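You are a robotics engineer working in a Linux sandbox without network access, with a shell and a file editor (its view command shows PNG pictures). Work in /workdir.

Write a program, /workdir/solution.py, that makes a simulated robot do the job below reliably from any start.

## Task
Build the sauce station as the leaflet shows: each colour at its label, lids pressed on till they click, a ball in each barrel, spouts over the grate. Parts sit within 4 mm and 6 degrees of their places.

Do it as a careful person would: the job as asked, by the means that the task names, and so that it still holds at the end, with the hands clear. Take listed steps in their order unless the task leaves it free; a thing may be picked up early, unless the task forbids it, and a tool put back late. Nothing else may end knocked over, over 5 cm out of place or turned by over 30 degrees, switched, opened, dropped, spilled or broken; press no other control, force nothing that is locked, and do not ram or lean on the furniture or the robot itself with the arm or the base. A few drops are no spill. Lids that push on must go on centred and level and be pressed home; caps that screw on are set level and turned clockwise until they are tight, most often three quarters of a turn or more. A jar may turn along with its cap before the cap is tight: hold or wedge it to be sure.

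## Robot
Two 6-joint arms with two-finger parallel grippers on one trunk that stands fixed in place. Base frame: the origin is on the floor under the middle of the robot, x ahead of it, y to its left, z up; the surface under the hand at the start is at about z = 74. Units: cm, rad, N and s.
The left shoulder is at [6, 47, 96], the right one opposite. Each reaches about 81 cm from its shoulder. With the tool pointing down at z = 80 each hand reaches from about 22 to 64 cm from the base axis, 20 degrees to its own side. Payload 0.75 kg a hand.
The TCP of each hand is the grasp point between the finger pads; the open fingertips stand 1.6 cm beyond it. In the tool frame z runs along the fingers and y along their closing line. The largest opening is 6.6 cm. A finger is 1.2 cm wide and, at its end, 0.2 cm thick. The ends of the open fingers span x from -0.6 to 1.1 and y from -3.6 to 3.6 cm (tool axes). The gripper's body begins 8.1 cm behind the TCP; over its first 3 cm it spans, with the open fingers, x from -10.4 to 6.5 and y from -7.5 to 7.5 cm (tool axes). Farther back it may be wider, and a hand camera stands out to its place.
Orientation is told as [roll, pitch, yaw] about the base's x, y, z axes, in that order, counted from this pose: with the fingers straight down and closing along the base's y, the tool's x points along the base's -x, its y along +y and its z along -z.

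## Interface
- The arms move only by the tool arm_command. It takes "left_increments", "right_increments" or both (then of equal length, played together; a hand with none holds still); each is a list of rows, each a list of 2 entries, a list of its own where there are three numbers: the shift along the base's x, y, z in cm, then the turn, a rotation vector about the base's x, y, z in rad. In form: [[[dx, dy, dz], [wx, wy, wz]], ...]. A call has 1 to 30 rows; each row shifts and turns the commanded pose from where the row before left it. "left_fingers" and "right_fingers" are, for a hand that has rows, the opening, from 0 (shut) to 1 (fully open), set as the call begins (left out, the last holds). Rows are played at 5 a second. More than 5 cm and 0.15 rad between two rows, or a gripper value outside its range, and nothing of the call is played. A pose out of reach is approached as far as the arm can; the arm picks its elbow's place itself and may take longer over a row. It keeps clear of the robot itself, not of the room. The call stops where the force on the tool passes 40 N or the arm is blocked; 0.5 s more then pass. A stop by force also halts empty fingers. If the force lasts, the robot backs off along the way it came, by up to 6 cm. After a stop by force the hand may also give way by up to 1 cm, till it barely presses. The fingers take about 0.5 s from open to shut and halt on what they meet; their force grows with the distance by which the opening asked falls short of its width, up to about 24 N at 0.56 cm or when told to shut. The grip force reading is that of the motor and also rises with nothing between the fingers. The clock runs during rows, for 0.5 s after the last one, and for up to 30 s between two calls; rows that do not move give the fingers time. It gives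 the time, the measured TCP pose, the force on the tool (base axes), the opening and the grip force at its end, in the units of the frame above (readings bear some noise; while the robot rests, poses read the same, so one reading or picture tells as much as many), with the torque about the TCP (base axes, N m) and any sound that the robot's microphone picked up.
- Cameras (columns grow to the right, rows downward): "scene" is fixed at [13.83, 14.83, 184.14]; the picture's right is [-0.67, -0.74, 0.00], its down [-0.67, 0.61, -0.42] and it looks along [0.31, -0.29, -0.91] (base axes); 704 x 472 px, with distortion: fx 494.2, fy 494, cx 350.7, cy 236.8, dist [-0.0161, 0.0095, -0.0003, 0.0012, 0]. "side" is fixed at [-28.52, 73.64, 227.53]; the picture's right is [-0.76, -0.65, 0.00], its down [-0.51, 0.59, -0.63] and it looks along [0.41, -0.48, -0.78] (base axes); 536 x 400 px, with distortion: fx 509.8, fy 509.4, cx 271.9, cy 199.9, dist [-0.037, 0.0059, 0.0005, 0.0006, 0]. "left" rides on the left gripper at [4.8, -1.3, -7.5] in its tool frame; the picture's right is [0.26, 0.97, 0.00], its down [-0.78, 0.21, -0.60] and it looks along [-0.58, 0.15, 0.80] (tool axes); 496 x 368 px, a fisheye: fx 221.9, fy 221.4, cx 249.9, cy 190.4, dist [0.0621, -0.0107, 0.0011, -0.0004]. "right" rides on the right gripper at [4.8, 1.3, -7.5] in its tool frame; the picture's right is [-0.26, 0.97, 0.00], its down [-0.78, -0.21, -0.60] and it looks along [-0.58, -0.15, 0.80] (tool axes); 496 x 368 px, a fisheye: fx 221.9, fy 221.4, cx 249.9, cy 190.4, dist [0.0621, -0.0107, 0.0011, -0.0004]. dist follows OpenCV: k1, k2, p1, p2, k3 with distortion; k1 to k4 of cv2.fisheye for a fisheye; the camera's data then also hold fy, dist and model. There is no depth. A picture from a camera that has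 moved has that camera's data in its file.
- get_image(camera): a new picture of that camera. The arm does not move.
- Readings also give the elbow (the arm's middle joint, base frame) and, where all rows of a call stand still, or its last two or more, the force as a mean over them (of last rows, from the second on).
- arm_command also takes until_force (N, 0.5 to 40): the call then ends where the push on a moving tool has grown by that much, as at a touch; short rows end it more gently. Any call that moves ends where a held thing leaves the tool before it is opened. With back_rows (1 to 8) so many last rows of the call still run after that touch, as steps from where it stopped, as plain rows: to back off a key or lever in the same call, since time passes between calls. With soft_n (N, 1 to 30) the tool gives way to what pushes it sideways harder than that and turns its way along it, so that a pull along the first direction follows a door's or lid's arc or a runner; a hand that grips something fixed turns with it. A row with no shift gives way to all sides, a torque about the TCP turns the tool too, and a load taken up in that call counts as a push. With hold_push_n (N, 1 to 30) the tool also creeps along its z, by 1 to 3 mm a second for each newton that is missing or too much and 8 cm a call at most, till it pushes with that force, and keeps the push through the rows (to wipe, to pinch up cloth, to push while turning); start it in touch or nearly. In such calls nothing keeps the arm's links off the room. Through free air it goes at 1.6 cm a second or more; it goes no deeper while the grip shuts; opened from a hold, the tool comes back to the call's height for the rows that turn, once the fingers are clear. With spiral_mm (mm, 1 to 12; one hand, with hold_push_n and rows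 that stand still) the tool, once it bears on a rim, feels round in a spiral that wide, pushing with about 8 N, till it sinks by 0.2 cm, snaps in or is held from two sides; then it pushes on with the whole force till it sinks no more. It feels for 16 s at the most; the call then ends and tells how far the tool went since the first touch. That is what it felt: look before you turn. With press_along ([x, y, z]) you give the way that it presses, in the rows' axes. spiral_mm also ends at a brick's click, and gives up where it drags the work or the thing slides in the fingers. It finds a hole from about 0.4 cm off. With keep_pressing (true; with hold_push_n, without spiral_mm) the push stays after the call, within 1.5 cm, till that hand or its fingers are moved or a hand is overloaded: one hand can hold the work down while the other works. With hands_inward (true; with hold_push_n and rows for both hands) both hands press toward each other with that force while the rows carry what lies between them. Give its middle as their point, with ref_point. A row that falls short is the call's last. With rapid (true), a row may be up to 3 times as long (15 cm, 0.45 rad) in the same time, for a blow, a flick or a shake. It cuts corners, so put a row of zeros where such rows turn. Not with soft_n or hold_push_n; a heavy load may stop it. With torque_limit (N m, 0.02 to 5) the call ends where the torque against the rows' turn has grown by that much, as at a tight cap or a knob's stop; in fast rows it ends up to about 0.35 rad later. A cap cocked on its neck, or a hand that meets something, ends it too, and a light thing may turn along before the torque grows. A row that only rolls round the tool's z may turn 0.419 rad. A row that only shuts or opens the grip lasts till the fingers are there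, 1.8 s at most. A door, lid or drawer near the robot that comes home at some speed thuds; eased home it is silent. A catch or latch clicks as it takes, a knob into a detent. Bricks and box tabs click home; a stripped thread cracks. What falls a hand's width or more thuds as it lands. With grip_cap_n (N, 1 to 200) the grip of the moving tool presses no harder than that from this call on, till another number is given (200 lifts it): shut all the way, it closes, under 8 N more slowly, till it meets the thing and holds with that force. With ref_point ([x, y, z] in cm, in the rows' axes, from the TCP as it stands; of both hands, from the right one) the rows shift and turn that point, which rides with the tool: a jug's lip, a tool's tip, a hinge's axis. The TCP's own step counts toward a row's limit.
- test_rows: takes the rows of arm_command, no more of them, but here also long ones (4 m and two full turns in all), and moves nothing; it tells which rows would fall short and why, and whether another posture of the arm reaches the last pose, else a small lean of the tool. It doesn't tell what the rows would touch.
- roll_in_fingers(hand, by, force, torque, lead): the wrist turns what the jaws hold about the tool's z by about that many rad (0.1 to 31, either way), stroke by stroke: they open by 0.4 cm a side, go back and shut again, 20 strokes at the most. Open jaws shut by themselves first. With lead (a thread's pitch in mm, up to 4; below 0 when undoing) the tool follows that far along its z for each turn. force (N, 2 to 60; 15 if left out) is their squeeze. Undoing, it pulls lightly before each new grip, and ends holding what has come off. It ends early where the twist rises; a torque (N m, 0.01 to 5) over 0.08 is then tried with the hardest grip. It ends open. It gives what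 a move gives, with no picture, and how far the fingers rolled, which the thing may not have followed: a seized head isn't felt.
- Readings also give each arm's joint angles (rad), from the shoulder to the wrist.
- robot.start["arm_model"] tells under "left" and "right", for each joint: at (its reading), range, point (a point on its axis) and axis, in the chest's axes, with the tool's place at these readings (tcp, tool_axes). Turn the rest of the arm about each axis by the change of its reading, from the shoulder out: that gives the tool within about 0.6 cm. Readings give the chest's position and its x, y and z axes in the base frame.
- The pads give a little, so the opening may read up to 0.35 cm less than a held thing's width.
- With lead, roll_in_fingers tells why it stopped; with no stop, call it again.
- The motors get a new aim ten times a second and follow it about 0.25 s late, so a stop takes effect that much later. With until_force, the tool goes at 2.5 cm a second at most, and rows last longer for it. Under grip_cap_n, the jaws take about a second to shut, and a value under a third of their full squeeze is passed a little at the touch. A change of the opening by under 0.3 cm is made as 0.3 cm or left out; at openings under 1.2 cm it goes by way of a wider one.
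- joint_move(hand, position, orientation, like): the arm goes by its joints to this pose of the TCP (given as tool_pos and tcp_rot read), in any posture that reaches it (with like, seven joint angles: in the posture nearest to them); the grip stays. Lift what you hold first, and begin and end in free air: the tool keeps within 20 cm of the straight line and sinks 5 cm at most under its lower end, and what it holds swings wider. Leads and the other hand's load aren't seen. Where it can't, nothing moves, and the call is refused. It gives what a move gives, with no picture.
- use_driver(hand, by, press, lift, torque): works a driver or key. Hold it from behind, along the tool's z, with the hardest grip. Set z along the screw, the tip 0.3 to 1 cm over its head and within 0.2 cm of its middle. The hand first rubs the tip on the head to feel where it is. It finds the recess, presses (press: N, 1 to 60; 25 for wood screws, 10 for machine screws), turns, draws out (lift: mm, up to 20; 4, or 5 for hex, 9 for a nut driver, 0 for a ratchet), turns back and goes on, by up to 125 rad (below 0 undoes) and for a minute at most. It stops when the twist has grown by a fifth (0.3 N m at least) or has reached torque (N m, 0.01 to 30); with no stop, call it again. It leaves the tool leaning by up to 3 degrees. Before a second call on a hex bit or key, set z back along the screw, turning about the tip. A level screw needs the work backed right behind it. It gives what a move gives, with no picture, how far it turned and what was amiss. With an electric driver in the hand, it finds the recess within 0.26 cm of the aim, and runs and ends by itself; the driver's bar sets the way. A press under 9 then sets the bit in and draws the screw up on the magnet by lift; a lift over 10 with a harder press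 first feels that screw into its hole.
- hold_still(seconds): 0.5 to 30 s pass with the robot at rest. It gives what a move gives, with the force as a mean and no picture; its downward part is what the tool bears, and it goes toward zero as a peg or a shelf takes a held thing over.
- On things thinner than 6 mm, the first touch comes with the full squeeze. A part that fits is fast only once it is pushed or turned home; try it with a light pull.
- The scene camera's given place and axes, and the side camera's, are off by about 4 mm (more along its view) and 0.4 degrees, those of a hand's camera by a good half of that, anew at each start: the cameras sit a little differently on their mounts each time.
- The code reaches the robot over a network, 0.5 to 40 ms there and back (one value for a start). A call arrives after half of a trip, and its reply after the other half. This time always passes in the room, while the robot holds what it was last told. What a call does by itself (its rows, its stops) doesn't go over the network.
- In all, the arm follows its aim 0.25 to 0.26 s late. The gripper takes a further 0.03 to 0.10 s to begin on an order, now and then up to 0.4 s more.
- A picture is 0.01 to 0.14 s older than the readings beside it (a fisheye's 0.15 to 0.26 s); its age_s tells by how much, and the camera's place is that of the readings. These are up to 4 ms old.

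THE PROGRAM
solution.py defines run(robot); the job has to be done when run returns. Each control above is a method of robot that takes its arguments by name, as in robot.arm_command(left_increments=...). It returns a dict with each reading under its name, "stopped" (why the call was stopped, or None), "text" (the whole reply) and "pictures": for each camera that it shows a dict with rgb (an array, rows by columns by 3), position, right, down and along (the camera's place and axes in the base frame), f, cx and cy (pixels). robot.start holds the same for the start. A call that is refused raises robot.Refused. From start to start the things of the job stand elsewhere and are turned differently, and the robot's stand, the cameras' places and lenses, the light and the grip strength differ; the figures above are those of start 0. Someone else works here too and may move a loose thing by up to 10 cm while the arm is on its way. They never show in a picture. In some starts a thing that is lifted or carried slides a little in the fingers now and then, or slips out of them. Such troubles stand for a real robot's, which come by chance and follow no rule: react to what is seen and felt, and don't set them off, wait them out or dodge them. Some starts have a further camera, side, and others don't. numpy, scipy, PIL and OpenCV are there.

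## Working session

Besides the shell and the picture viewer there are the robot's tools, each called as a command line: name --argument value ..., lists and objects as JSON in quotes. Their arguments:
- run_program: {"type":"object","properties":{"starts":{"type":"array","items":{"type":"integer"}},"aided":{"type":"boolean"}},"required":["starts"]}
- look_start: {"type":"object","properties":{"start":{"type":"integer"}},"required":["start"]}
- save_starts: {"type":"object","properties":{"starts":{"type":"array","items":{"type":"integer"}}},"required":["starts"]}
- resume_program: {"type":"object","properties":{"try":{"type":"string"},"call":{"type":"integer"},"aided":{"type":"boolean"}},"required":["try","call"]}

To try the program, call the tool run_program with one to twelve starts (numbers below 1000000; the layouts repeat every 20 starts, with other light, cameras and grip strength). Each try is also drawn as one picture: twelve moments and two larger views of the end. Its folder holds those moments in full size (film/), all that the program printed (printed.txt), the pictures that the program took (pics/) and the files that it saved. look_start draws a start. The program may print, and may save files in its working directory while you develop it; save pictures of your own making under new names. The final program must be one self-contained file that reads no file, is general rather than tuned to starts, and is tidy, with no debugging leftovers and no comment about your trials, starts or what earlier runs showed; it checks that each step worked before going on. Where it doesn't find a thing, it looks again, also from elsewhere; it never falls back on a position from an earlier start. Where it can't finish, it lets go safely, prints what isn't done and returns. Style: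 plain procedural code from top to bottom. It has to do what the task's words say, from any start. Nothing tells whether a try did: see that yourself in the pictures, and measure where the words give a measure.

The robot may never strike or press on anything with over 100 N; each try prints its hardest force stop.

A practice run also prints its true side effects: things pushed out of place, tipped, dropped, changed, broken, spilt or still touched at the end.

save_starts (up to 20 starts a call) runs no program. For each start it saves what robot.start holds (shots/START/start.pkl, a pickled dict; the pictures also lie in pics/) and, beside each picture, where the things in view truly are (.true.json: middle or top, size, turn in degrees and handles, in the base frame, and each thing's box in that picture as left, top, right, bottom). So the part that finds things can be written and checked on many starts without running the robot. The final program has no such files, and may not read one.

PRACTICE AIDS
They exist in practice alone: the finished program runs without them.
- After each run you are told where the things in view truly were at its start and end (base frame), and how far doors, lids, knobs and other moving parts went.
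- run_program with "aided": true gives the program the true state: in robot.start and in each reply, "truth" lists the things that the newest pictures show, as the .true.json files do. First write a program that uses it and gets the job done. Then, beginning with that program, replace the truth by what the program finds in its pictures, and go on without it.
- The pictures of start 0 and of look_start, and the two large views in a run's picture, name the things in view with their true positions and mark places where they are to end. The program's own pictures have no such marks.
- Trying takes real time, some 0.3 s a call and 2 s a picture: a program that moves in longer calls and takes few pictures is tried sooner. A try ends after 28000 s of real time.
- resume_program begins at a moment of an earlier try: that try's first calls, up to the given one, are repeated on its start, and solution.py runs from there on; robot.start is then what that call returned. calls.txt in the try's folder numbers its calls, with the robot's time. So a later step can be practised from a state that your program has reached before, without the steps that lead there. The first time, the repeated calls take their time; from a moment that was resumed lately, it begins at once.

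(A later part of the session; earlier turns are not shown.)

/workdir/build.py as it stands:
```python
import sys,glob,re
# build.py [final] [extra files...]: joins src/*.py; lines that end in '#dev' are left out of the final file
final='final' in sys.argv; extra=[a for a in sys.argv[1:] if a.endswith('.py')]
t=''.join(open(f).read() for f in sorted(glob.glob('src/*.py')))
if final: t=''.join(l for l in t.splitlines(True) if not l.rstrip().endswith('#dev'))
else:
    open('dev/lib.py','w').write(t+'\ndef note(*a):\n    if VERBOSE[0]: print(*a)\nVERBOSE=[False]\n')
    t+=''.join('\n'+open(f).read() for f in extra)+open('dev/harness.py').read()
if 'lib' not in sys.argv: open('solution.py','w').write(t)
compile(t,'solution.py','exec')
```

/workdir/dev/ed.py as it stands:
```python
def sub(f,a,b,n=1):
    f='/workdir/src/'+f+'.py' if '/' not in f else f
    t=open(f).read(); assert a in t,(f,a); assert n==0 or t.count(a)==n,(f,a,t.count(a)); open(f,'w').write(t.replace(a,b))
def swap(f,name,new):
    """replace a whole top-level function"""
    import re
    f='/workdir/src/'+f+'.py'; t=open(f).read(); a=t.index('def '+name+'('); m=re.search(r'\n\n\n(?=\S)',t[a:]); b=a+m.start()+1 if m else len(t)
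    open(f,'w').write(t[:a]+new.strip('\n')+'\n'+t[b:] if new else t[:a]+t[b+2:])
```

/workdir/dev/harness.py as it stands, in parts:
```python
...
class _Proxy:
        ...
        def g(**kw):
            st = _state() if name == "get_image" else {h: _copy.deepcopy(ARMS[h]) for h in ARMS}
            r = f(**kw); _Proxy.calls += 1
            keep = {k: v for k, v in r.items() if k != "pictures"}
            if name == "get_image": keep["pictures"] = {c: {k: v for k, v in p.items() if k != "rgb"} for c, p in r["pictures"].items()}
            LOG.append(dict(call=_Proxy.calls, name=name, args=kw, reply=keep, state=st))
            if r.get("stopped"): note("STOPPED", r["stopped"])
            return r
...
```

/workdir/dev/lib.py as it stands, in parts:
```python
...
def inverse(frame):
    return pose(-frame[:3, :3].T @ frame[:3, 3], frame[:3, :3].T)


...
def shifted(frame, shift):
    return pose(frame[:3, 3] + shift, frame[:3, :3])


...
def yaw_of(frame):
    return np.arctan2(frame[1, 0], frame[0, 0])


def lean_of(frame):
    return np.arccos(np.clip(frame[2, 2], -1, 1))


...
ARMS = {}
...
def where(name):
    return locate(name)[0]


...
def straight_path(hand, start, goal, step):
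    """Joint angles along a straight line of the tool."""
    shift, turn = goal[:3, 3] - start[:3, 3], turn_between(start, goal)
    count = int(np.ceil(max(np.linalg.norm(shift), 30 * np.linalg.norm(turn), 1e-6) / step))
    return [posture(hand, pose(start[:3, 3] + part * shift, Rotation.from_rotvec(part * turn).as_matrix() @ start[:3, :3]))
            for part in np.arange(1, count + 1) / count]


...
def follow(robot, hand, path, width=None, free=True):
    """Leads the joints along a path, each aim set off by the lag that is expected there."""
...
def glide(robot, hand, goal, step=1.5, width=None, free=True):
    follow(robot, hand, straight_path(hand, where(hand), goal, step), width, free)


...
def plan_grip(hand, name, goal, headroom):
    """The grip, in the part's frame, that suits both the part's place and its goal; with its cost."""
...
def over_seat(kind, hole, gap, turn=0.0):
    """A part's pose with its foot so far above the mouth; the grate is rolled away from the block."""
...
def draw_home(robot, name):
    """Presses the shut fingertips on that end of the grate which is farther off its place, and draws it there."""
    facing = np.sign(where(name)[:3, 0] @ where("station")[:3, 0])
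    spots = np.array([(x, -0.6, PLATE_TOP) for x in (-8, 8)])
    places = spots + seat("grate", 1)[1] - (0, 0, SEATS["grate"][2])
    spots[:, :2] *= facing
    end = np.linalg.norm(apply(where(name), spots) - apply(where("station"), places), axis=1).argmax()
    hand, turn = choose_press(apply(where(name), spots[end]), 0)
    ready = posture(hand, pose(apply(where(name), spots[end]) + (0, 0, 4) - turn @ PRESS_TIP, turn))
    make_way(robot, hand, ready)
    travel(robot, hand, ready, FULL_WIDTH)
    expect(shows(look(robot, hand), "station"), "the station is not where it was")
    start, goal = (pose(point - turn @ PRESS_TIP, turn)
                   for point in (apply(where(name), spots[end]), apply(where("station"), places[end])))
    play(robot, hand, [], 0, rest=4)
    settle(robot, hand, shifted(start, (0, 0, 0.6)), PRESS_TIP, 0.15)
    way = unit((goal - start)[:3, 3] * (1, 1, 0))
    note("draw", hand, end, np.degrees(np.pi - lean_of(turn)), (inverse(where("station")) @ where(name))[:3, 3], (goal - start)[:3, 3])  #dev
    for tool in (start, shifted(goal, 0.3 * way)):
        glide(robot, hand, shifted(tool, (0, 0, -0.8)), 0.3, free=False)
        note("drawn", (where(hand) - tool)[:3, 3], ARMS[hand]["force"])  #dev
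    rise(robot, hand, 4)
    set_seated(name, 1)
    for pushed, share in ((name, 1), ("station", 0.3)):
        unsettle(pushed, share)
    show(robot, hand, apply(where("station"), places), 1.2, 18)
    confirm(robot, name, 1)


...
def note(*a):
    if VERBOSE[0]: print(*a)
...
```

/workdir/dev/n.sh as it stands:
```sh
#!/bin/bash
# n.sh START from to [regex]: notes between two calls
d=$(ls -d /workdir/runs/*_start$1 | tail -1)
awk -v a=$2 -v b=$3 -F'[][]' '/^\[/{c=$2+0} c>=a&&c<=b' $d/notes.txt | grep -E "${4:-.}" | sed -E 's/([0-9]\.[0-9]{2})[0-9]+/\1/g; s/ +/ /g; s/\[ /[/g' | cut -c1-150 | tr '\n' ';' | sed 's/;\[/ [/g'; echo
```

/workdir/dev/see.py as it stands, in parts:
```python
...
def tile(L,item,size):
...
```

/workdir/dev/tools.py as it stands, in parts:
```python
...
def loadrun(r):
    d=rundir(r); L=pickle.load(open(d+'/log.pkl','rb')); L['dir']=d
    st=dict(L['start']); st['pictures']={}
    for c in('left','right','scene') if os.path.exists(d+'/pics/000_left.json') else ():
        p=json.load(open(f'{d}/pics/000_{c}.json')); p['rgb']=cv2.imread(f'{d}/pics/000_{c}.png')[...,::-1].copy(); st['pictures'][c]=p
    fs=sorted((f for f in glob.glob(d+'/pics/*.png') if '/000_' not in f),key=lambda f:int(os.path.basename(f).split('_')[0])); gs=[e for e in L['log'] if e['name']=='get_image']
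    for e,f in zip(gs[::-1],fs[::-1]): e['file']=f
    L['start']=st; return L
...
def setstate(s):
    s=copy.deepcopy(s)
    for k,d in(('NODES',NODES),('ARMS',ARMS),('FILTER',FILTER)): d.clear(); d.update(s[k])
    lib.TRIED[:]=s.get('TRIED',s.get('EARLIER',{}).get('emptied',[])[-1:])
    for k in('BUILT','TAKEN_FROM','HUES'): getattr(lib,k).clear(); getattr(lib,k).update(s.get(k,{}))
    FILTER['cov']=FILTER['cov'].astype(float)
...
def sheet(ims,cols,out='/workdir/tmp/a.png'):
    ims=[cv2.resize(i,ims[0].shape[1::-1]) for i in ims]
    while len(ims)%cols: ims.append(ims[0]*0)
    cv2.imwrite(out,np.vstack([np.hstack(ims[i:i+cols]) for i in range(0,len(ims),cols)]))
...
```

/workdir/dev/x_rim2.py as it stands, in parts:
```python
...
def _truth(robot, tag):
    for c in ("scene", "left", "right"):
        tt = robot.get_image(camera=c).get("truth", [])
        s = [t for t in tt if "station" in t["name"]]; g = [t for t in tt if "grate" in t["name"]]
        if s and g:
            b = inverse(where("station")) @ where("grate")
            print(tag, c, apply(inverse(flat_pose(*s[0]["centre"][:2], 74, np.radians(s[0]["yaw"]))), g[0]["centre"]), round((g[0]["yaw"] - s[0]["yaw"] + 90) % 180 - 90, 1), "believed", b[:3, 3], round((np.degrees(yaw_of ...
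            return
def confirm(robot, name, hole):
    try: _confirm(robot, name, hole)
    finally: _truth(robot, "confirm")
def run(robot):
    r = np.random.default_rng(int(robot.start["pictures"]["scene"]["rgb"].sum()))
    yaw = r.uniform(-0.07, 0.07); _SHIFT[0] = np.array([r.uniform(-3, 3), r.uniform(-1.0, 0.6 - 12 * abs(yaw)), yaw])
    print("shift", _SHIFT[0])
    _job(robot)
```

View /workdir/runs/039_start11/film.png

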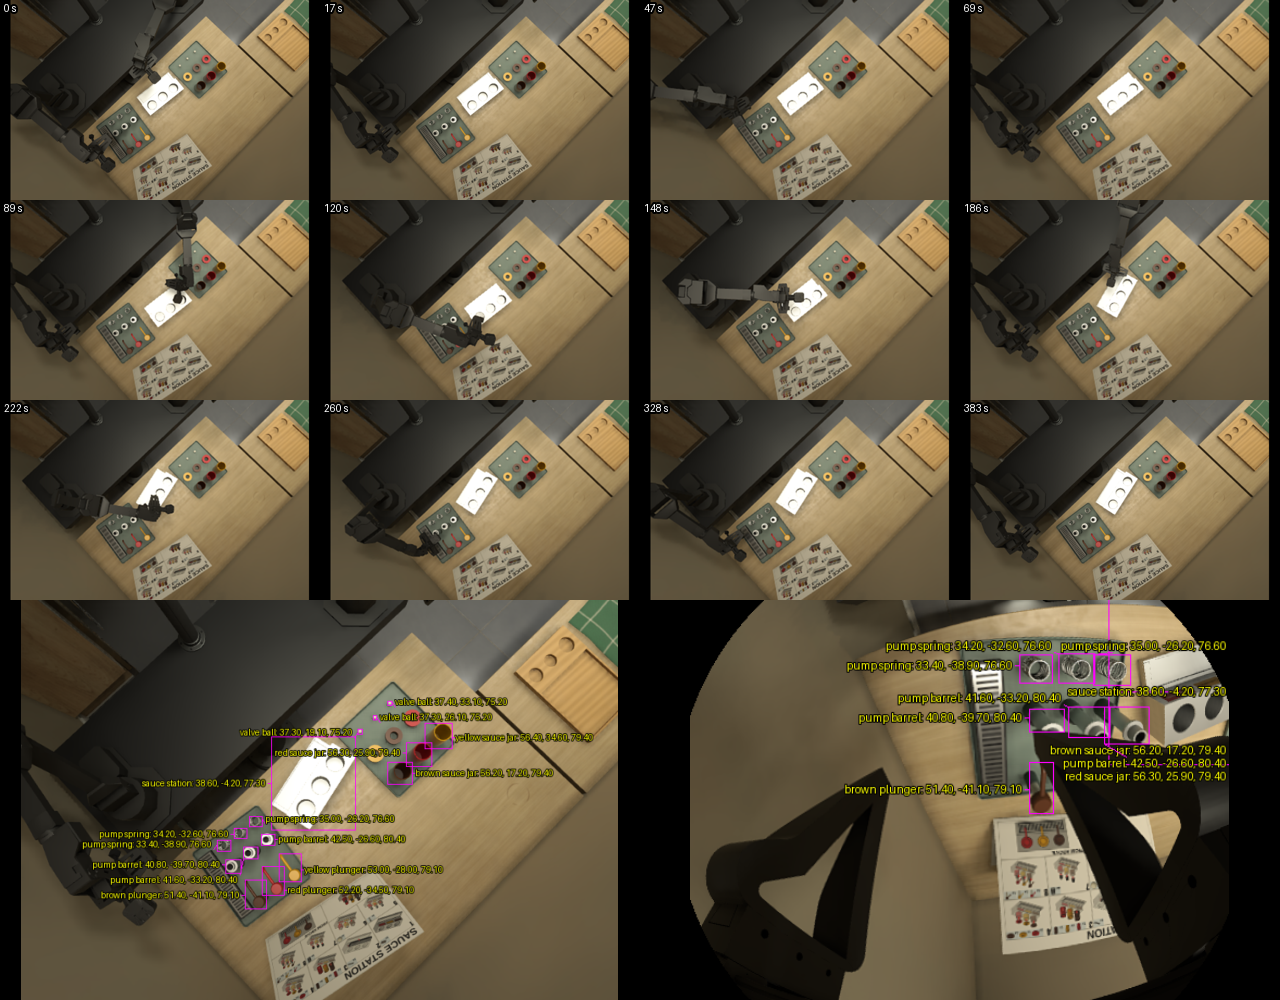

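```bash
cd /workdir && ./py - <<'E'
from tools import *
L=loadrun('runs/039_start11')
e=[e for e in L['log'] if e['name']=='get_image' and e['call']>=98][0]
setstate(e['state'])
for dy in (0,0.2,0.5):
    print(dy,plan_grip('right','grate',shifted(over_seat('grate',1,-0.36),where('station')[:3,1]*dy),2.36)[1])
E
./py dev/see.py runs/039_start1 3 420 82:grate:16+ 101:grate:16+ 117:grate:16+ 133:grate:16+ 145:grate:16+ 151:grate:16+
```

```text
0 12.988007597469762
0.2 inf
0.5 inf
```

View /workdir/tmp/a.png

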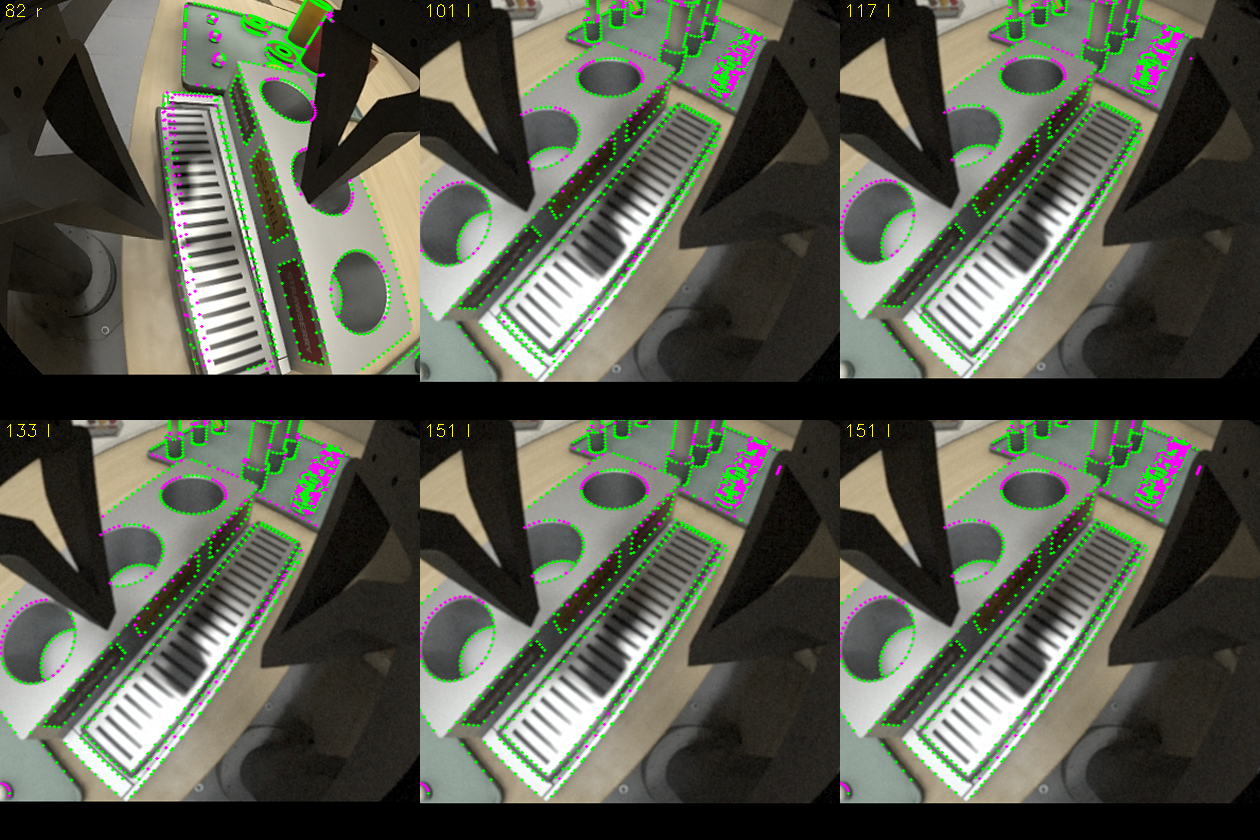

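```bash
cd /workdir && ./py - <<'E'
from ed import *
sub('i_job','''    for tool in (start, shifted(goal, 0.3 * way)):
        glide(robot, hand, shifted(tool, (0, 0, -0.8)), 0.3, free=False)
        note("drawn", (where(hand) - tool)[:3, 3], ARMS[hand]["force"])  #dev
''','''    start, goal = shifted(start, (0, 0, -0.8)), shifted(goal, 0.8 * way - (0, 0, 0.8))
    follow(robot, hand, straight_path(hand, where(hand), start, 0.3) + straight_path(hand, start, goal, 0.3), free=False)
    note("drawn", (where(hand) - goal)[:3, 3], ARMS[hand]["force"])  #dev
''')
sub('dev/x_rim2.py','r.uniform(-1.0, 0.6 - 12 * abs(yaw))','r.uniform(-1.2, min(0, 0.7 - 12 * abs(yaw)))')
sub('dev/x_rim2.py','r.uniform(-3, 3)','r.choice([-1, 1]) * r.uniform(0.3, 3.5)')
sub('dev/x_rim2.py','finally: _truth(robot, "confirm")','finally: b = inverse(where("station")) @ where("grate"); print("believed", b[:3, 3] - (0, -4.5, 1.2), round((np.degrees(yaw_of(b)) + 90) % 180 - 90, 1), round(np.degrees(lean_of(b)), 1))')
E
python build.py dev/x_rim2.py
```

```text
(no output)
```

run_program --starts '[1,8,10,11,21,28,30,31]' --aided true

```text
start 1: the program ran to its end; ended at 217 s after 90 calls; force stops 0; side effects: none; picture: runs/040_start1/film.png
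truly, at the start (base frame, cm): sauce station middle [43.6, -4.4, 77.3], turned -88.0 degrees; brown sauce jar middle [53.8, 17.5, 79.4], turned -90.0 degrees; pump barrel middle [40.7, -24.7, 80.4], turned -87.0 degrees; valve ball middle [34.8, 33.2, 75.2], turned -90.0 degrees; pump spring middle [33.2, -25.7, 76.6], turned -87.0 degrees; brown plunger middle [52.0, -37.3, 79.1], turned -87.0 degrees; yellow sauce jar middle [53.8, 34.9, 79.4], turned -90.0 degrees; pump barrel middle [41.0, -31.3, 80.4], turned -87.0 degrees; valve ball middle [34.8, 26.2, 75.2], turned -90.0 degrees; pump spring middle [33.5, -32.1, 76.6], turned -87.0 degrees; yellow plunger middle [51.3, -24.1, 79.1], turned -87.0 degrees; red sauce jar middle [53.8, 26.2, 79.4], turned -90.0 degrees; pump barrel middle [41.4, -37.9, 80.4], turned -87.0 degrees; valve ball middle [34.8, 19.2, 75.2], turned -90.0 degrees; pump spring middle [33.9, -38.4, 76.6], turned -87.0 degrees; red plunger middle [51.6, -30.7, 79.1], turned -87.0 degrees
truly, at the end (base frame, cm): sauce station middle [38.5, -3.7, 77.3], turned -87.0 degrees; brown sauce jar middle [53.8, 17.5, 79.4], turned -90.0 degrees; pump barrel middle [40.8, -25.4, 80.4], turned -86.0 degrees; valve ball middle [34.8, 33.2, 75.2], turned -90.0 degrees; pump spring middle [33.3, -26.3, 76.6], turned -86.0 degrees; brown plunger middle [52.4, -37.1, 79.0], turned -101.0 degrees; yellow sauce jar middle [53.8, 34.9, 79.4], turned -90.0 degrees; pump barrel middle [41.2, -32.0, 80.4], turned -84.0 degrees; valve ball middle [34.8, 26.2, 75.2], turned -90.0 degrees; pump spring middle [33.8, -32.7, 76.6], turned -86.0 degrees; yellow plunger middle [51.3, -24.3, 79.0], turned -93.0 degrees; red sauce jar middle [53.8, 26.2, 79.4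], turned -90.0 degrees; pump barrel middle [41.7, -38.6, 80.4], turned -83.0 degrees; valve ball middle [34.8, 19.2, 75.2], turned -90.0 degrees; pump spring middle [34.3, -39.3, 76.6], turned -86.0 degrees; red plunger middle [51.8, -30.9, 79.0], turned -92.0 degrees
shift [ 0.9  -0.45  0.03]
believed [-0.05 -0.49  0.23] 2.2 2.4
mishap 70 grate the grate does not sit right
believed [ 0.14  0.03 -0.07] -0.2 0.8
The sauce station is built.
calls 90 real 139 cpu 20

start 8: the program ran to its end; ended at 219 s after 91 calls; force stops 0; side effects: none; picture: runs/040_start8/film.png
truly, at the start (base frame, cm): sauce station middle [46.7, -3.8, 77.3], turned -89.0 degrees; brown sauce jar middle [54.3, 16.9, 79.4], turned -89.0 degrees; pump barrel middle [42.3, -26.5, 80.4], turned -94.0 degrees; valve ball middle [35.0, 32.3, 75.2], turned -89.0 degrees; pump spring middle [34.8, -26.5, 76.6], turned -94.0 degrees; brown plunger middle [52.1, -40.4, 79.1], turned -94.0 degrees; yellow sauce jar middle [54.0, 34.3, 79.4], turned -89.0 degrees; pump barrel middle [41.9, -33.1, 80.4], turned -94.0 degrees; valve ball middle [35.1, 25.3, 75.2], turned -89.0 degrees; pump spring middle [34.4, -32.9, 76.6], turned -94.0 degrees; yellow plunger middle [53.0, -27.2, 79.1], turned -94.0 degrees; red sauce jar middle [54.1, 25.6, 79.4], turned -89.0 degrees; pump barrel middle [41.5, -39.7, 80.4], turned -94.0 degrees; valve ball middle [35.2, 18.3, 75.2], turned -89.0 degrees; pump spring middle [34.0, -39.3, 76.6], turned -94.0 degrees; red plunger middle [52.5, -33.8, 79.1], turned -94.0 degrees
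truly, at the end (base frame, cm): sauce station middle [37.1, -3.7, 77.3], turned -90.0 degrees; brown sauce jar middle [54.3, 16.9, 79.4], turned -89.0 degrees; pump barrel middle [42.4, -26.0, 80.4], turned -94.0 degrees; valve ball middle [35.0, 32.3, 75.2], turned -89.0 degrees; pump spring middle [34.9, -26.0, 76.6], turned -93.0 degrees; brown plunger middle [52.2, -39.5, 79.0], turned -99.0 degrees; yellow sauce jar middle [54.0, 34.3, 79.4], turned -89.0 degrees; pump barrel middle [42.0, -32.6, 80.4], turned -95.0 degrees; valve ball middle [35.1, 25.3, 75.2], turned -89.0 degrees; pump spring middle [34.5, -32.4, 76.6], turned -93.0 degrees; yellow plunger middle [53.0, -26.5, 79.0], turned -96.0 degrees; red sauce jar middle [54.1, 25.6, 79.4], turned -89.0 degrees; pump barrel middle [41.6, -39.2, 80.4], turned -94.0 degrees; valve ball middle [35.2, 18.3, 75.2], turned -89.0 degrees; pump spring middle [34.1, -38.8, 76.6], turned -93.0 degrees; red plunger middle [52.6, -33.0, 79.0], turned -97.0 degrees
shift [ 1.33 -0.67 -0.  ]
believed [ 0.26 -0.39 -0.11] 0.9 1.3
mishap 71 grate the grate does not sit right
believed [ 0.28  0.07 -0.04] 0.2 1.1
The sauce station is built.
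calls 91 real 126 cpu 20

start 10: the program ran to its end; ended at 228 s after 94 calls; force stops 0; side effects: none; picture: runs/040_start10/film.png
truly, at the start (base frame, cm): sauce station middle [43.7, -4.5, 77.3], turned -86.0 degrees; brown sauce jar middle [48.8, 17.5, 79.4], turned -90.0 degrees; pump barrel middle [37.1, -25.5, 80.4], turned -84.0 degrees; valve ball middle [29.8, 33.2, 75.2], turned -90.0 degrees; pump spring middle [29.7, -26.8, 76.6], turned -84.0 degrees; brown plunger middle [49.1, -37.4, 79.1], turned -84.0 degrees; yellow sauce jar middle [48.8, 34.9, 79.4], turned -90.0 degrees; pump barrel middle [37.8, -32.0, 80.4], turned -84.0 degrees; valve ball middle [29.8, 26.2, 75.2], turned -90.0 degrees; pump spring middle [30.4, -33.2, 76.6], turned -84.0 degrees; yellow plunger middle [47.6, -24.3, 79.1], turned -84.0 degrees; red sauce jar middle [48.8, 26.2, 79.4], turned -90.0 degrees; pump barrel middle [38.5, -38.6, 80.4], turned -84.0 degrees; valve ball middle [29.8, 19.2, 75.2], turned -90.0 degrees; pump spring middle [31.1, -39.5, 76.6], turned -84.0 degrees; red plunger middle [48.4, -30.9, 79.1], turned -84.0 degrees
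truly, at the end (base frame, cm): sauce station middle [38.4, -3.3, 77.3], turned -85.0 degrees; brown sauce jar middle [48.8, 17.5, 79.4], turned -90.0 degrees; pump barrel middle [37.0, -25.2, 80.4], turned -84.0 degrees; valve ball middle [29.8, 33.2, 75.2], turned -90.0 degrees; pump spring middle [29.6, -26.5, 76.6], turned -84.0 degrees; brown plunger middle [49.0, -37.1, 79.0], turned -84.0 degrees; yellow sauce jar middle [48.8, 34.9, 79.4], turned -90.0 degrees; pump barrel middle [37.8, -31.8, 80.4], turned -84.0 degrees; valve ball middle [29.8, 26.2, 75.2], turned -90.0 degrees; pump spring middle [30.4, -32.9, 76.6], turned -84.0 degrees; yellow plunger middle [47.6, -24.0, 79.0], turned -83.0 degrees; red sauce jar middle [48.8, 26.2, 79.4], turned -90.0 degrees; pump barrel middle [38.5, -38.3, 80.4], turned -84.0 degrees; valve ball middle [29.8, 19.2, 75.2], turned -90.0 degrees; pump spring middle [31.1, -39.3, 76.6], turned -84.0 degrees; red plunger middle [48.3, -30.6, 79.0], turned -84.0 degrees
shift [-2.08 -1.19 -0.05]
believed [-0.15 -0.1   0.1 ] 6.2 0.9
The sauce station is built.
calls 94 real 132 cpu 23

start 11: the program ran to its end; ended at 199 s after 85 calls; force stops 0; side effects: none; picture: runs/040_start11/film.png
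truly, at the start (base frame, cm): sauce station middle [41.3, -3.7, 77.3], turned -96.0 degrees; brown sauce jar middle [56.2, 17.2, 79.4], turned -91.0 degrees; pump barrel middle [42.5, -26.6, 80.4], turned -97.0 degrees; valve ball middle [37.4, 33.1, 75.2], turned -91.0 degrees; pump spring middle [35.0, -26.2, 76.6], turned -97.0 degrees; brown plunger middle [51.4, -41.1, 79.1], turned -97.0 degrees; yellow sauce jar middle [56.4, 34.6, 79.4], turned -91.0 degrees; pump barrel middle [41.6, -33.2, 80.4], turned -97.0 degrees; valve ball middle [37.3, 26.1, 75.2], turned -91.0 degrees; pump spring middle [34.2, -32.6, 76.6], turned -97.0 degrees; yellow plunger middle [53.0, -28.0, 79.1], turned -97.0 degrees; red sauce jar middle [56.3, 25.9, 79.4], turned -91.0 degrees; pump barrel middle [40.8, -39.7, 80.4], turned -97.0 degrees; valve ball middle [37.3, 19.1, 75.2], turned -91.0 degrees; pump spring middle [33.4, -38.9, 76.6], turned -97.0 degrees; red plunger middle [52.2, -34.5, 79.1], turned -97.0 degrees
truly, at the end (base frame, cm): sauce station middle [38.4, -2.9, 77.3], turned -84.0 degrees; brown sauce jar middle [56.2, 17.2, 79.4], turned -91.0 degrees; pump barrel middle [42.5, -26.2, 80.4], turned -98.0 degrees; valve ball middle [37.4, 33.1, 75.2], turned -91.0 degrees; pump spring middle [35.0, -25.8, 76.6], turned -97.0 degrees; brown plunger middle [51.4, -40.6, 79.0], turned -96.0 degrees; yellow sauce jar middle [56.4, 34.6, 79.4], turned -91.0 degrees; pump barrel middle [41.7, -32.7, 80.4], turned -98.0 degrees; valve ball middle [37.3, 26.1, 75.2], turned -91.0 degrees; pump spring middle [34.2, -32.2, 76.6], turned -97.0 degrees; yellow plunger middle [53.0, -27.7, 79.0], turned -93.0 degrees; red sauce jar middle [56.3, 25.9, 79.4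], turned -91.0 degrees; pump barrel middle [40.9, -39.2, 80.4], turned -97.0 degrees; valve ball middle [37.3, 19.1, 75.2], turned -91.0 degrees; pump spring middle [33.4, -38.5, 76.6], turned -97.0 degrees; red plunger middle [52.2, -34.2, 79.0], turned -94.0 degrees
shift [ 3.45 -0.93 -0.01]
believed [-0.01 -0.33 -0.06] 0.7 1.4
The sauce station is built.
calls 85 real 112 cpu 18

start 21: the program ran to its end; ended at 236 s after 104 calls; force stops 0; side effects: none; picture: runs/040_start21/film.png
truly, at the start (base frame, cm): sauce station middle [43.6, -4.4, 77.3], turned -88.0 degrees; brown sauce jar middle [53.8, 17.5, 79.4], turned -90.0 degrees; pump barrel middle [40.7, -24.7, 80.4], turned -87.0 degrees; valve ball middle [34.8, 33.2, 75.2], turned -90.0 degrees; pump spring middle [33.2, -25.7, 76.6], turned -87.0 degrees; brown plunger middle [52.0, -37.3, 79.1], turned -87.0 degrees; yellow sauce jar middle [53.8, 34.9, 79.4], turned -90.0 degrees; pump barrel middle [41.0, -31.3, 80.4], turned -87.0 degrees; valve ball middle [34.8, 26.2, 75.2], turned -90.0 degrees; pump spring middle [33.5, -32.1, 76.6], turned -87.0 degrees; yellow plunger middle [51.3, -24.1, 79.1], turned -87.0 degrees; red sauce jar middle [53.8, 26.2, 79.4], turned -90.0 degrees; pump barrel middle [41.4, -37.9, 80.4], turned -87.0 degrees; valve ball middle [34.8, 19.2, 75.2], turned -90.0 degrees; pump spring middle [33.9, -38.4, 76.6], turned -87.0 degrees; red plunger middle [51.6, -30.7, 79.1], turned -87.0 degrees
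truly, at the end (base frame, cm): sauce station middle [39.0, -3.4, 77.3], turned -87.0 degrees; brown sauce jar middle [53.8, 17.5, 79.4], turned -90.0 degrees; pump barrel middle [40.7, -24.4, 80.4], turned -86.0 degrees; valve ball middle [34.8, 33.2, 75.2], turned -90.0 degrees; pump spring middle [33.3, -25.3, 76.6], turned -86.0 degrees; brown plunger middle [52.1, -36.9, 79.0], turned -86.0 degrees; yellow sauce jar middle [53.8, 34.9, 79.4], turned -90.0 degrees; pump barrel middle [41.1, -31.0, 80.4], turned -87.0 degrees; valve ball middle [34.8, 26.2, 75.2], turned -90.0 degrees; pump spring middle [33.7, -31.7, 76.6], turned -86.0 degrees; yellow plunger middle [51.3, -23.7, 79.0], turned -87.0 degrees; red sauce jar middle [53.8, 26.2, 79.4], turned -90.0 degrees; pump barrel middle [41.6, -37.6, 80.4], turned -87.0 degrees; valve ball middle [34.8, 19.2, 75.2], turned -90.0 degrees; pump spring middle [34.1, -38.0, 76.6], turned -86.0 degrees; red plunger middle [51.7, -30.2, 79.0], turned -87.0 degrees
shift [ 3.14 -0.58  0.03]
believed [ 2.94 -0.5   0.1 ] 1.7 2.1
mishap 73 grate the grate does not sit right
believed [0.87 0.04 0.38] 0.0 1.4
mishap 87 grate the grate does not sit right
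believed [ 0.01  0.05 -0.03] 0.1 1.2
The sauce station is built.
calls 104 real 138 cpu 23

start 28: the program ran to its end; ended at 331 s after 138 calls; force stops 0; side effects: none; picture: runs/040_start28/film.png
truly, at the start (base frame, cm): sauce station middle [46.7, -3.8, 77.3], turned -89.0 degrees; brown sauce jar middle [54.3, 16.9, 79.4], turned -89.0 degrees; pump barrel middle [42.3, -26.5, 80.4], turned -94.0 degrees; valve ball middle [35.0, 32.3, 75.2], turned -89.0 degrees; pump spring middle [34.8, -26.5, 76.6], turned -94.0 degrees; brown plunger middle [52.1, -40.4, 79.1], turned -94.0 degrees; yellow sauce jar middle [54.0, 34.3, 79.4], turned -89.0 degrees; pump barrel middle [41.9, -33.1, 80.4], turned -94.0 degrees; valve ball middle [35.1, 25.3, 75.2], turned -89.0 degrees; pump spring middle [34.4, -32.9, 76.6], turned -94.0 degrees; yellow plunger middle [53.0, -27.2, 79.1], turned -94.0 degrees; red sauce jar middle [54.1, 25.6, 79.4], turned -89.0 degrees; pump barrel middle [41.5, -39.7, 80.4], turned -94.0 degrees; valve ball middle [35.2, 18.3, 75.2], turned -89.0 degrees; pump spring middle [34.0, -39.3, 76.6], turned -94.0 degrees; red plunger middle [52.5, -33.8, 79.1], turned -94.0 degrees
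truly, at the end (base frame, cm): sauce station middle [38.8, -3.7, 77.3], turned -83.0 degrees; brown sauce jar middle [54.3, 16.9, 79.4], turned -89.0 degrees; pump barrel middle [42.4, -26.1, 80.4], turned -94.0 degrees; valve ball middle [35.0, 32.3, 75.2], turned -89.0 degrees; pump spring middle [34.9, -26.0, 76.6], turned -94.0 degrees; brown plunger middle [52.1, -39.9, 79.0], turned -93.0 degrees; yellow sauce jar middle [54.0, 34.3, 79.4], turned -89.0 degrees; pump barrel middle [42.0, -32.6, 80.4], turned -93.0 degrees; valve ball middle [35.1, 25.3, 75.2], turned -89.0 degrees; pump spring middle [34.5, -32.4, 76.6], turned -94.0 degrees; yellow plunger middle [53.0, -26.7, 79.0], turned -93.0 degrees; red sauce jar middle [54.1, 25.6, 79.4], turned -89.0 degrees; pump barrel middle [41.5, -39.2, 80.4], turned -94.0 degrees; valve ball middle [35.2, 18.3, 75.2], turned -89.0 degrees; pump spring middle [34.1, -38.7, 76.6], turned -94.0 degrees; red plunger middle [52.6, -33.3, 79.0], turned -93.0 degrees
shift [ 0.66 -0.97 -0.  ]
believed [ 0.68 -1.07  0.18] 0.6 1.7
mishap 84 grate the grate does not sit right
believed [ 0.61 -0.33  0.13] -2.9 3.2
mishap 99 grate the grate does not sit right
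mishap 101 grate the grate is out of reach
mishap 110 grate the grate is out of reach
believed [ 0.04 -0.01  0.1 ] 0.1 0.4
The sauce station is built.
calls 138 real 181 cpu 35

start 30: the program ran to its end; ended at 236 s after 106 calls; force stops 0; side effects: none; picture: runs/040_start30/film.png
truly, at the start (base frame, cm): sauce station middle [43.7, -4.5, 77.3], turned -86.0 degrees; brown sauce jar middle [48.8, 17.5, 79.4], turned -90.0 degrees; pump barrel middle [37.1, -25.5, 80.4], turned -84.0 degrees; valve ball middle [29.8, 33.2, 75.2], turned -90.0 degrees; pump spring middle [29.7, -26.8, 76.6], turned -84.0 degrees; brown plunger middle [49.1, -37.4, 79.1], turned -84.0 degrees; yellow sauce jar middle [48.8, 34.9, 79.4], turned -90.0 degrees; pump barrel middle [37.8, -32.0, 80.4], turned -84.0 degrees; valve ball middle [29.8, 26.2, 75.2], turned -90.0 degrees; pump spring middle [30.4, -33.2, 76.6], turned -84.0 degrees; yellow plunger middle [47.6, -24.3, 79.1], turned -84.0 degrees; red sauce jar middle [48.8, 26.2, 79.4], turned -90.0 degrees; pump barrel middle [38.5, -38.6, 80.4], turned -84.0 degrees; valve ball middle [29.8, 19.2, 75.2], turned -90.0 degrees; pump spring middle [31.1, -39.5, 76.6], turned -84.0 degrees; red plunger middle [48.4, -30.9, 79.1], turned -84.0 degrees
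truly, at the end (base frame, cm): sauce station middle [38.9, -3.4, 77.3], turned -85.0 degrees; brown sauce jar middle [48.8, 17.5, 79.4], turned -90.0 degrees; pump barrel middle [37.0, -25.0, 80.4], turned -83.0 degrees; valve ball middle [29.8, 33.2, 75.2], turned -90.0 degrees; pump spring middle [29.6, -26.4, 76.6], turned -84.0 degrees; brown plunger middle [49.0, -36.8, 79.0], turned -87.0 degrees; yellow sauce jar middle [48.8, 34.9, 79.4], turned -90.0 degrees; pump barrel middle [37.7, -31.6, 80.4], turned -84.0 degrees; valve ball middle [29.8, 26.2, 75.2], turned -90.0 degrees; pump spring middle [30.3, -32.7, 76.6], turned -84.0 degrees; yellow plunger middle [47.5, -23.8, 79.0], turned -84.0 degrees; red sauce jar middle [48.8, 26.2, 79.4], turned -90.0 degrees; pump barrel middle [38.5, -38.1, 80.4], turned -84.0 degrees; valve ball middle [29.8, 19.2, 75.2], turned -90.0 degrees; pump spring middle [31.0, -39.0, 76.6], turned -84.0 degrees; red plunger middle [48.3, -30.3, 79.0], turned -84.0 degrees
shift [ 2.1  -1.1  -0.03]
believed [-0.01 -0.54  0.06] 2.0 1.1
mishap 74 grate the grate does not sit right
believed [ 0.08 -0.44 -0.13] -3.2 3.9
mishap 89 grate the grate does not sit right
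believed [-0.1   0.03  0.  ] 0.1 0.8
The sauce station is built.
calls 106 real 134 cpu 23

start 31: the program ran to its end; ended at 264 s after 101 calls; force stops 0; side effects: none; picture: runs/040_start31/film.png
truly, at the start (base frame, cm): sauce station middle [41.3, -3.7, 77.3], turned -96.0 degrees; brown sauce jar middle [56.2, 17.2, 79.4], turned -91.0 degrees; pump barrel middle [42.5, -26.6, 80.4], turned -97.0 degrees; valve ball middle [37.4, 33.1, 75.2], turned -91.0 degrees; pump spring middle [35.0, -26.2, 76.6], turned -97.0 degrees; brown plunger middle [51.4, -41.1, 79.1], turned -97.0 degrees; yellow sauce jar middle [56.4, 34.6, 79.4], turned -91.0 degrees; pump barrel middle [41.6, -33.2, 80.4], turned -97.0 degrees; valve ball middle [37.3, 26.1, 75.2], turned -91.0 degrees; pump spring middle [34.2, -32.6, 76.6], turned -97.0 degrees; yellow plunger middle [53.0, -28.0, 79.1], turned -97.0 degrees; red sauce jar middle [56.3, 25.9, 79.4], turned -91.0 degrees; pump barrel middle [40.8, -39.7, 80.4], turned -97.0 degrees; valve ball middle [37.3, 19.1, 75.2], turned -91.0 degrees; pump spring middle [33.4, -38.9, 76.6], turned -97.0 degrees; red plunger middle [52.2, -34.5, 79.1], turned -97.0 degrees
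truly, at the end (base frame, cm): sauce station middle [38.6, -2.9, 77.3], turned -84.0 degrees; brown sauce jar middle [56.2, 17.2, 79.4], turned -91.0 degrees; pump barrel middle [42.5, -26.1, 80.4], turned -98.0 degrees; valve ball middle [37.4, 33.1, 75.2], turned -91.0 degrees; pump spring middle [35.0, -25.7, 76.6], turned -97.0 degrees; brown plunger middle [51.4, -40.5, 79.0], turned -97.0 degrees; yellow sauce jar middle [56.4, 34.6, 79.4], turned -91.0 degrees; pump barrel middle [41.7, -32.7, 80.4], turned -98.0 degrees; valve ball middle [37.3, 26.1, 75.2], turned -91.0 degrees; pump spring middle [34.2, -32.1, 76.6], turned -97.0 degrees; yellow plunger middle [53.1, -27.2, 79.0], turned -101.0 degrees; red sauce jar middle [56.3, 25.9, 79.4], turned -91.0 degrees; pump barrel middle [40.9, -39.3, 80.4], turned -98.0 degrees; valve ball middle [37.3, 19.1, 75.2], turned -91.0 degrees; pump spring middle [33.5, -38.3, 76.6], turned -97.0 degrees; red plunger middle [52.2, -34.0, 79.0], turned -96.0 degrees
shift [-2.99 -1.16  0.06]
believed [ 0.27 -1.3   0.58] 2.5 3.3
mishap 82 grate the grate does not sit right
believed [ 0.16 -0.06 -0.19] 0.9 4.8
The sauce station is built.
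calls 101 real 149 cpu 27
```

```bash
cd /workdir && for s in 10 11 31 8 28; do dev/n.sh $s 60 161 'draw|placed|MISHAP|lowered|slot|inspect' | cut -c1-1500; done; ./py - <<'E'
from tools import *
from see import tile
ims=[]
for s in (1,8,10,11,21,28,30,31):
    L=loadrun(f'runs/040_start{s}'); g=[e for e in L['log'] if e['name']=='get_image']
    for e in g[-2:]: ims.append(tile(L,f"{e['call']}:grate:15+",330))
sheet(ims,4)
E
```

```text
[62] slot shift right camera 0.03 [62] slots 0.04 [62] slots 11.08 [69] slot shift right camera 0.02 [69] slots 0.13 [69] slots 9.86 [76] slot shift right camera 0.02 [76] slots 0.13 [76] slots 10.16 [78] lowered 0.36 [-0.06 0.02 -0.16] 15.96 [82] inspect grate left 0.37 [83] inspect grate right 0.35 [86] inspect grate left 0.56 [86] slots 3.49 [88] inspect grate right 0.23 [88] placed grate [-0.11 0.14 0.1 ] 0.9 -173.79;
[60] slot shift right camera 0.05 [60] slots 0.02 [60] slots 15.73 [67] slot shift right camera -0.01 [67] slots 0.02 [67] slots 14.5 [72] slot shift right camera 0.01 [72] slots 0.02 [72] slots 14.9 [74] lowered 0.36 [-0.02 -0.05 -0.17] 16.23 [78] inspect grate left 0. [79] inspect grate right 0.48 [79] slots 17.39 [79] placed grate [-0.33 -0.02 -0.06] 1.35 -179.34;
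[63] slot shift right camera -0.02 [63] slots 0.11 [63] slots 13.92 [65] lowered 0.36 [-0.11 -0.07 -0.17] 16.02 [69] inspect grate left 0.47 [69] slots 0.34 [70] inspect grate right 0.37 [74] inspect grate left 0.36 [76] inspect grate right 0.32 [79] inspect grate left 0.68 [79] slots 6.13 [82] inspect grate right 0.46 [82] slots 12.3 [82] placed grate [-1.27 -0.39 0.58] 3.3 -177.52 [82] MISHAP grate the grate does not sit right [88] slot shift left camera 2.5 [88] slot shift left camera 0.86 [88] slot shift left camera -0. [90] draw left 0 10. [-3.88 -6.06 1.79] [2.3 -3.66 -0.52] [91] drawn [0.26 -0.04 1.1 ] [-7.9 14.5 12.2] [94] slot shift left camera -0.11 [95] slot shift left camera -0.05 [95] inspect grate left 0.88 [95] slots 10.99 [96] inspect grate right None [96] placed grate [-0.04 -0.17 -0.19] 4.82 -179.14;
[64] slot shift right camera 0.02 [64] slots 0.15 [64] slots 11.28 [66] lowered 0.36 [-0.03 -0.05 -0.11] 16.04 [70] inspect grate left 0.51 [70] slots 1.35 [71] slot shift right camera -0.37 [71] slot shift right camera -0. [71] inspect grate right 0.54 [71] slots 17.01 [71] placed grate [-0.39 -0.26 -0.11] 1.29 -179.09 [71] MISHAP grate the grate does not sit right [78] slot shift left camera -0.17 [80] draw left 0 10. [1.44 -4.94 1.08] [0.52 1.49 -0.04] [81] drawn [0.03 -0.83 0.92] [2.7 -9.5 0.6] [84] slot shift left camera 0.03 [85] slot shift left camera 0.02 [85] inspect grate left 0.84 [85] slots 13.22 [86] inspect grate right None [86] placed grate [0.08 -0.28 -0.04] 1.07 -179.83;
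[66] slot shift right camera 0.08 [73] slot shift right camera 0.05 [73] slots 0.43 [73] slots 13.56 [77] slot shift right camera 0.02 [77] slots 0.7 [77] slots 13.68 [79] lowered 0.36 [-0.13 -0.06 -0.02] 15.74 [83] inspect grate left 0.01 [84] slot shift right camera -9.57 [84] slot shift right camera 8.76 [84] slot shift right camera 0. [84] inspect grate right 0.86 [84] slots 18.33 [84] placed grate [-0.98 -0.81 0.18] 1.74 -179.36 [84] MISHAP grate the grate does not sit right [90] slot shift left camera -0.01 [93] draw left 0 10. [0.77 -5.62 1.39] [1.1 0.95 -0.34] [94] drawn [0.13 -0.4 1.14] [2.4 -7.2 0. ] [97] slot shift left camera -0.11 [98] slot shift left camera -0.03 [98] inspect grate left 0.73 [98] slots 7.42 [99] inspect grate right 0.78 [99] slots 2.72 [99] placed grate [-0.26 -0.64 0.13] 3.2 177.06 [99] MISHAP grate the grate does not sit right [101] MISHAP grate the grate is out of reach [110] slots 11.7 [110] slots 11.81 [110] slots 11.87 [110] slots 11.96 [110] slots 11.77 [110] slots 12.22 [110] slots 12.11 [110] slots 11.76 [110] slots 12.34 [110] slots 11.56 [110] slots 12.47 [110] slots 12.52 [110] slots 11.25 [110] slots 11.13 [110] slots 12.35 [110] slots 10.99 [110] slots 12.07 [110] slots 9.33 [110] slots 11.87 [110] slots 12.44 [110] slots 11.98 [110] slots 1.58 [110] slots 11.52 [110] slots 12.28 [110] slots 11.32 [110] MISHAP grate the grate is out of reach [119] slots 11.67 [119] slots 11.68 [119] slots 11.74 [119] slots 12.16 [119] slots 11.7 [1
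```

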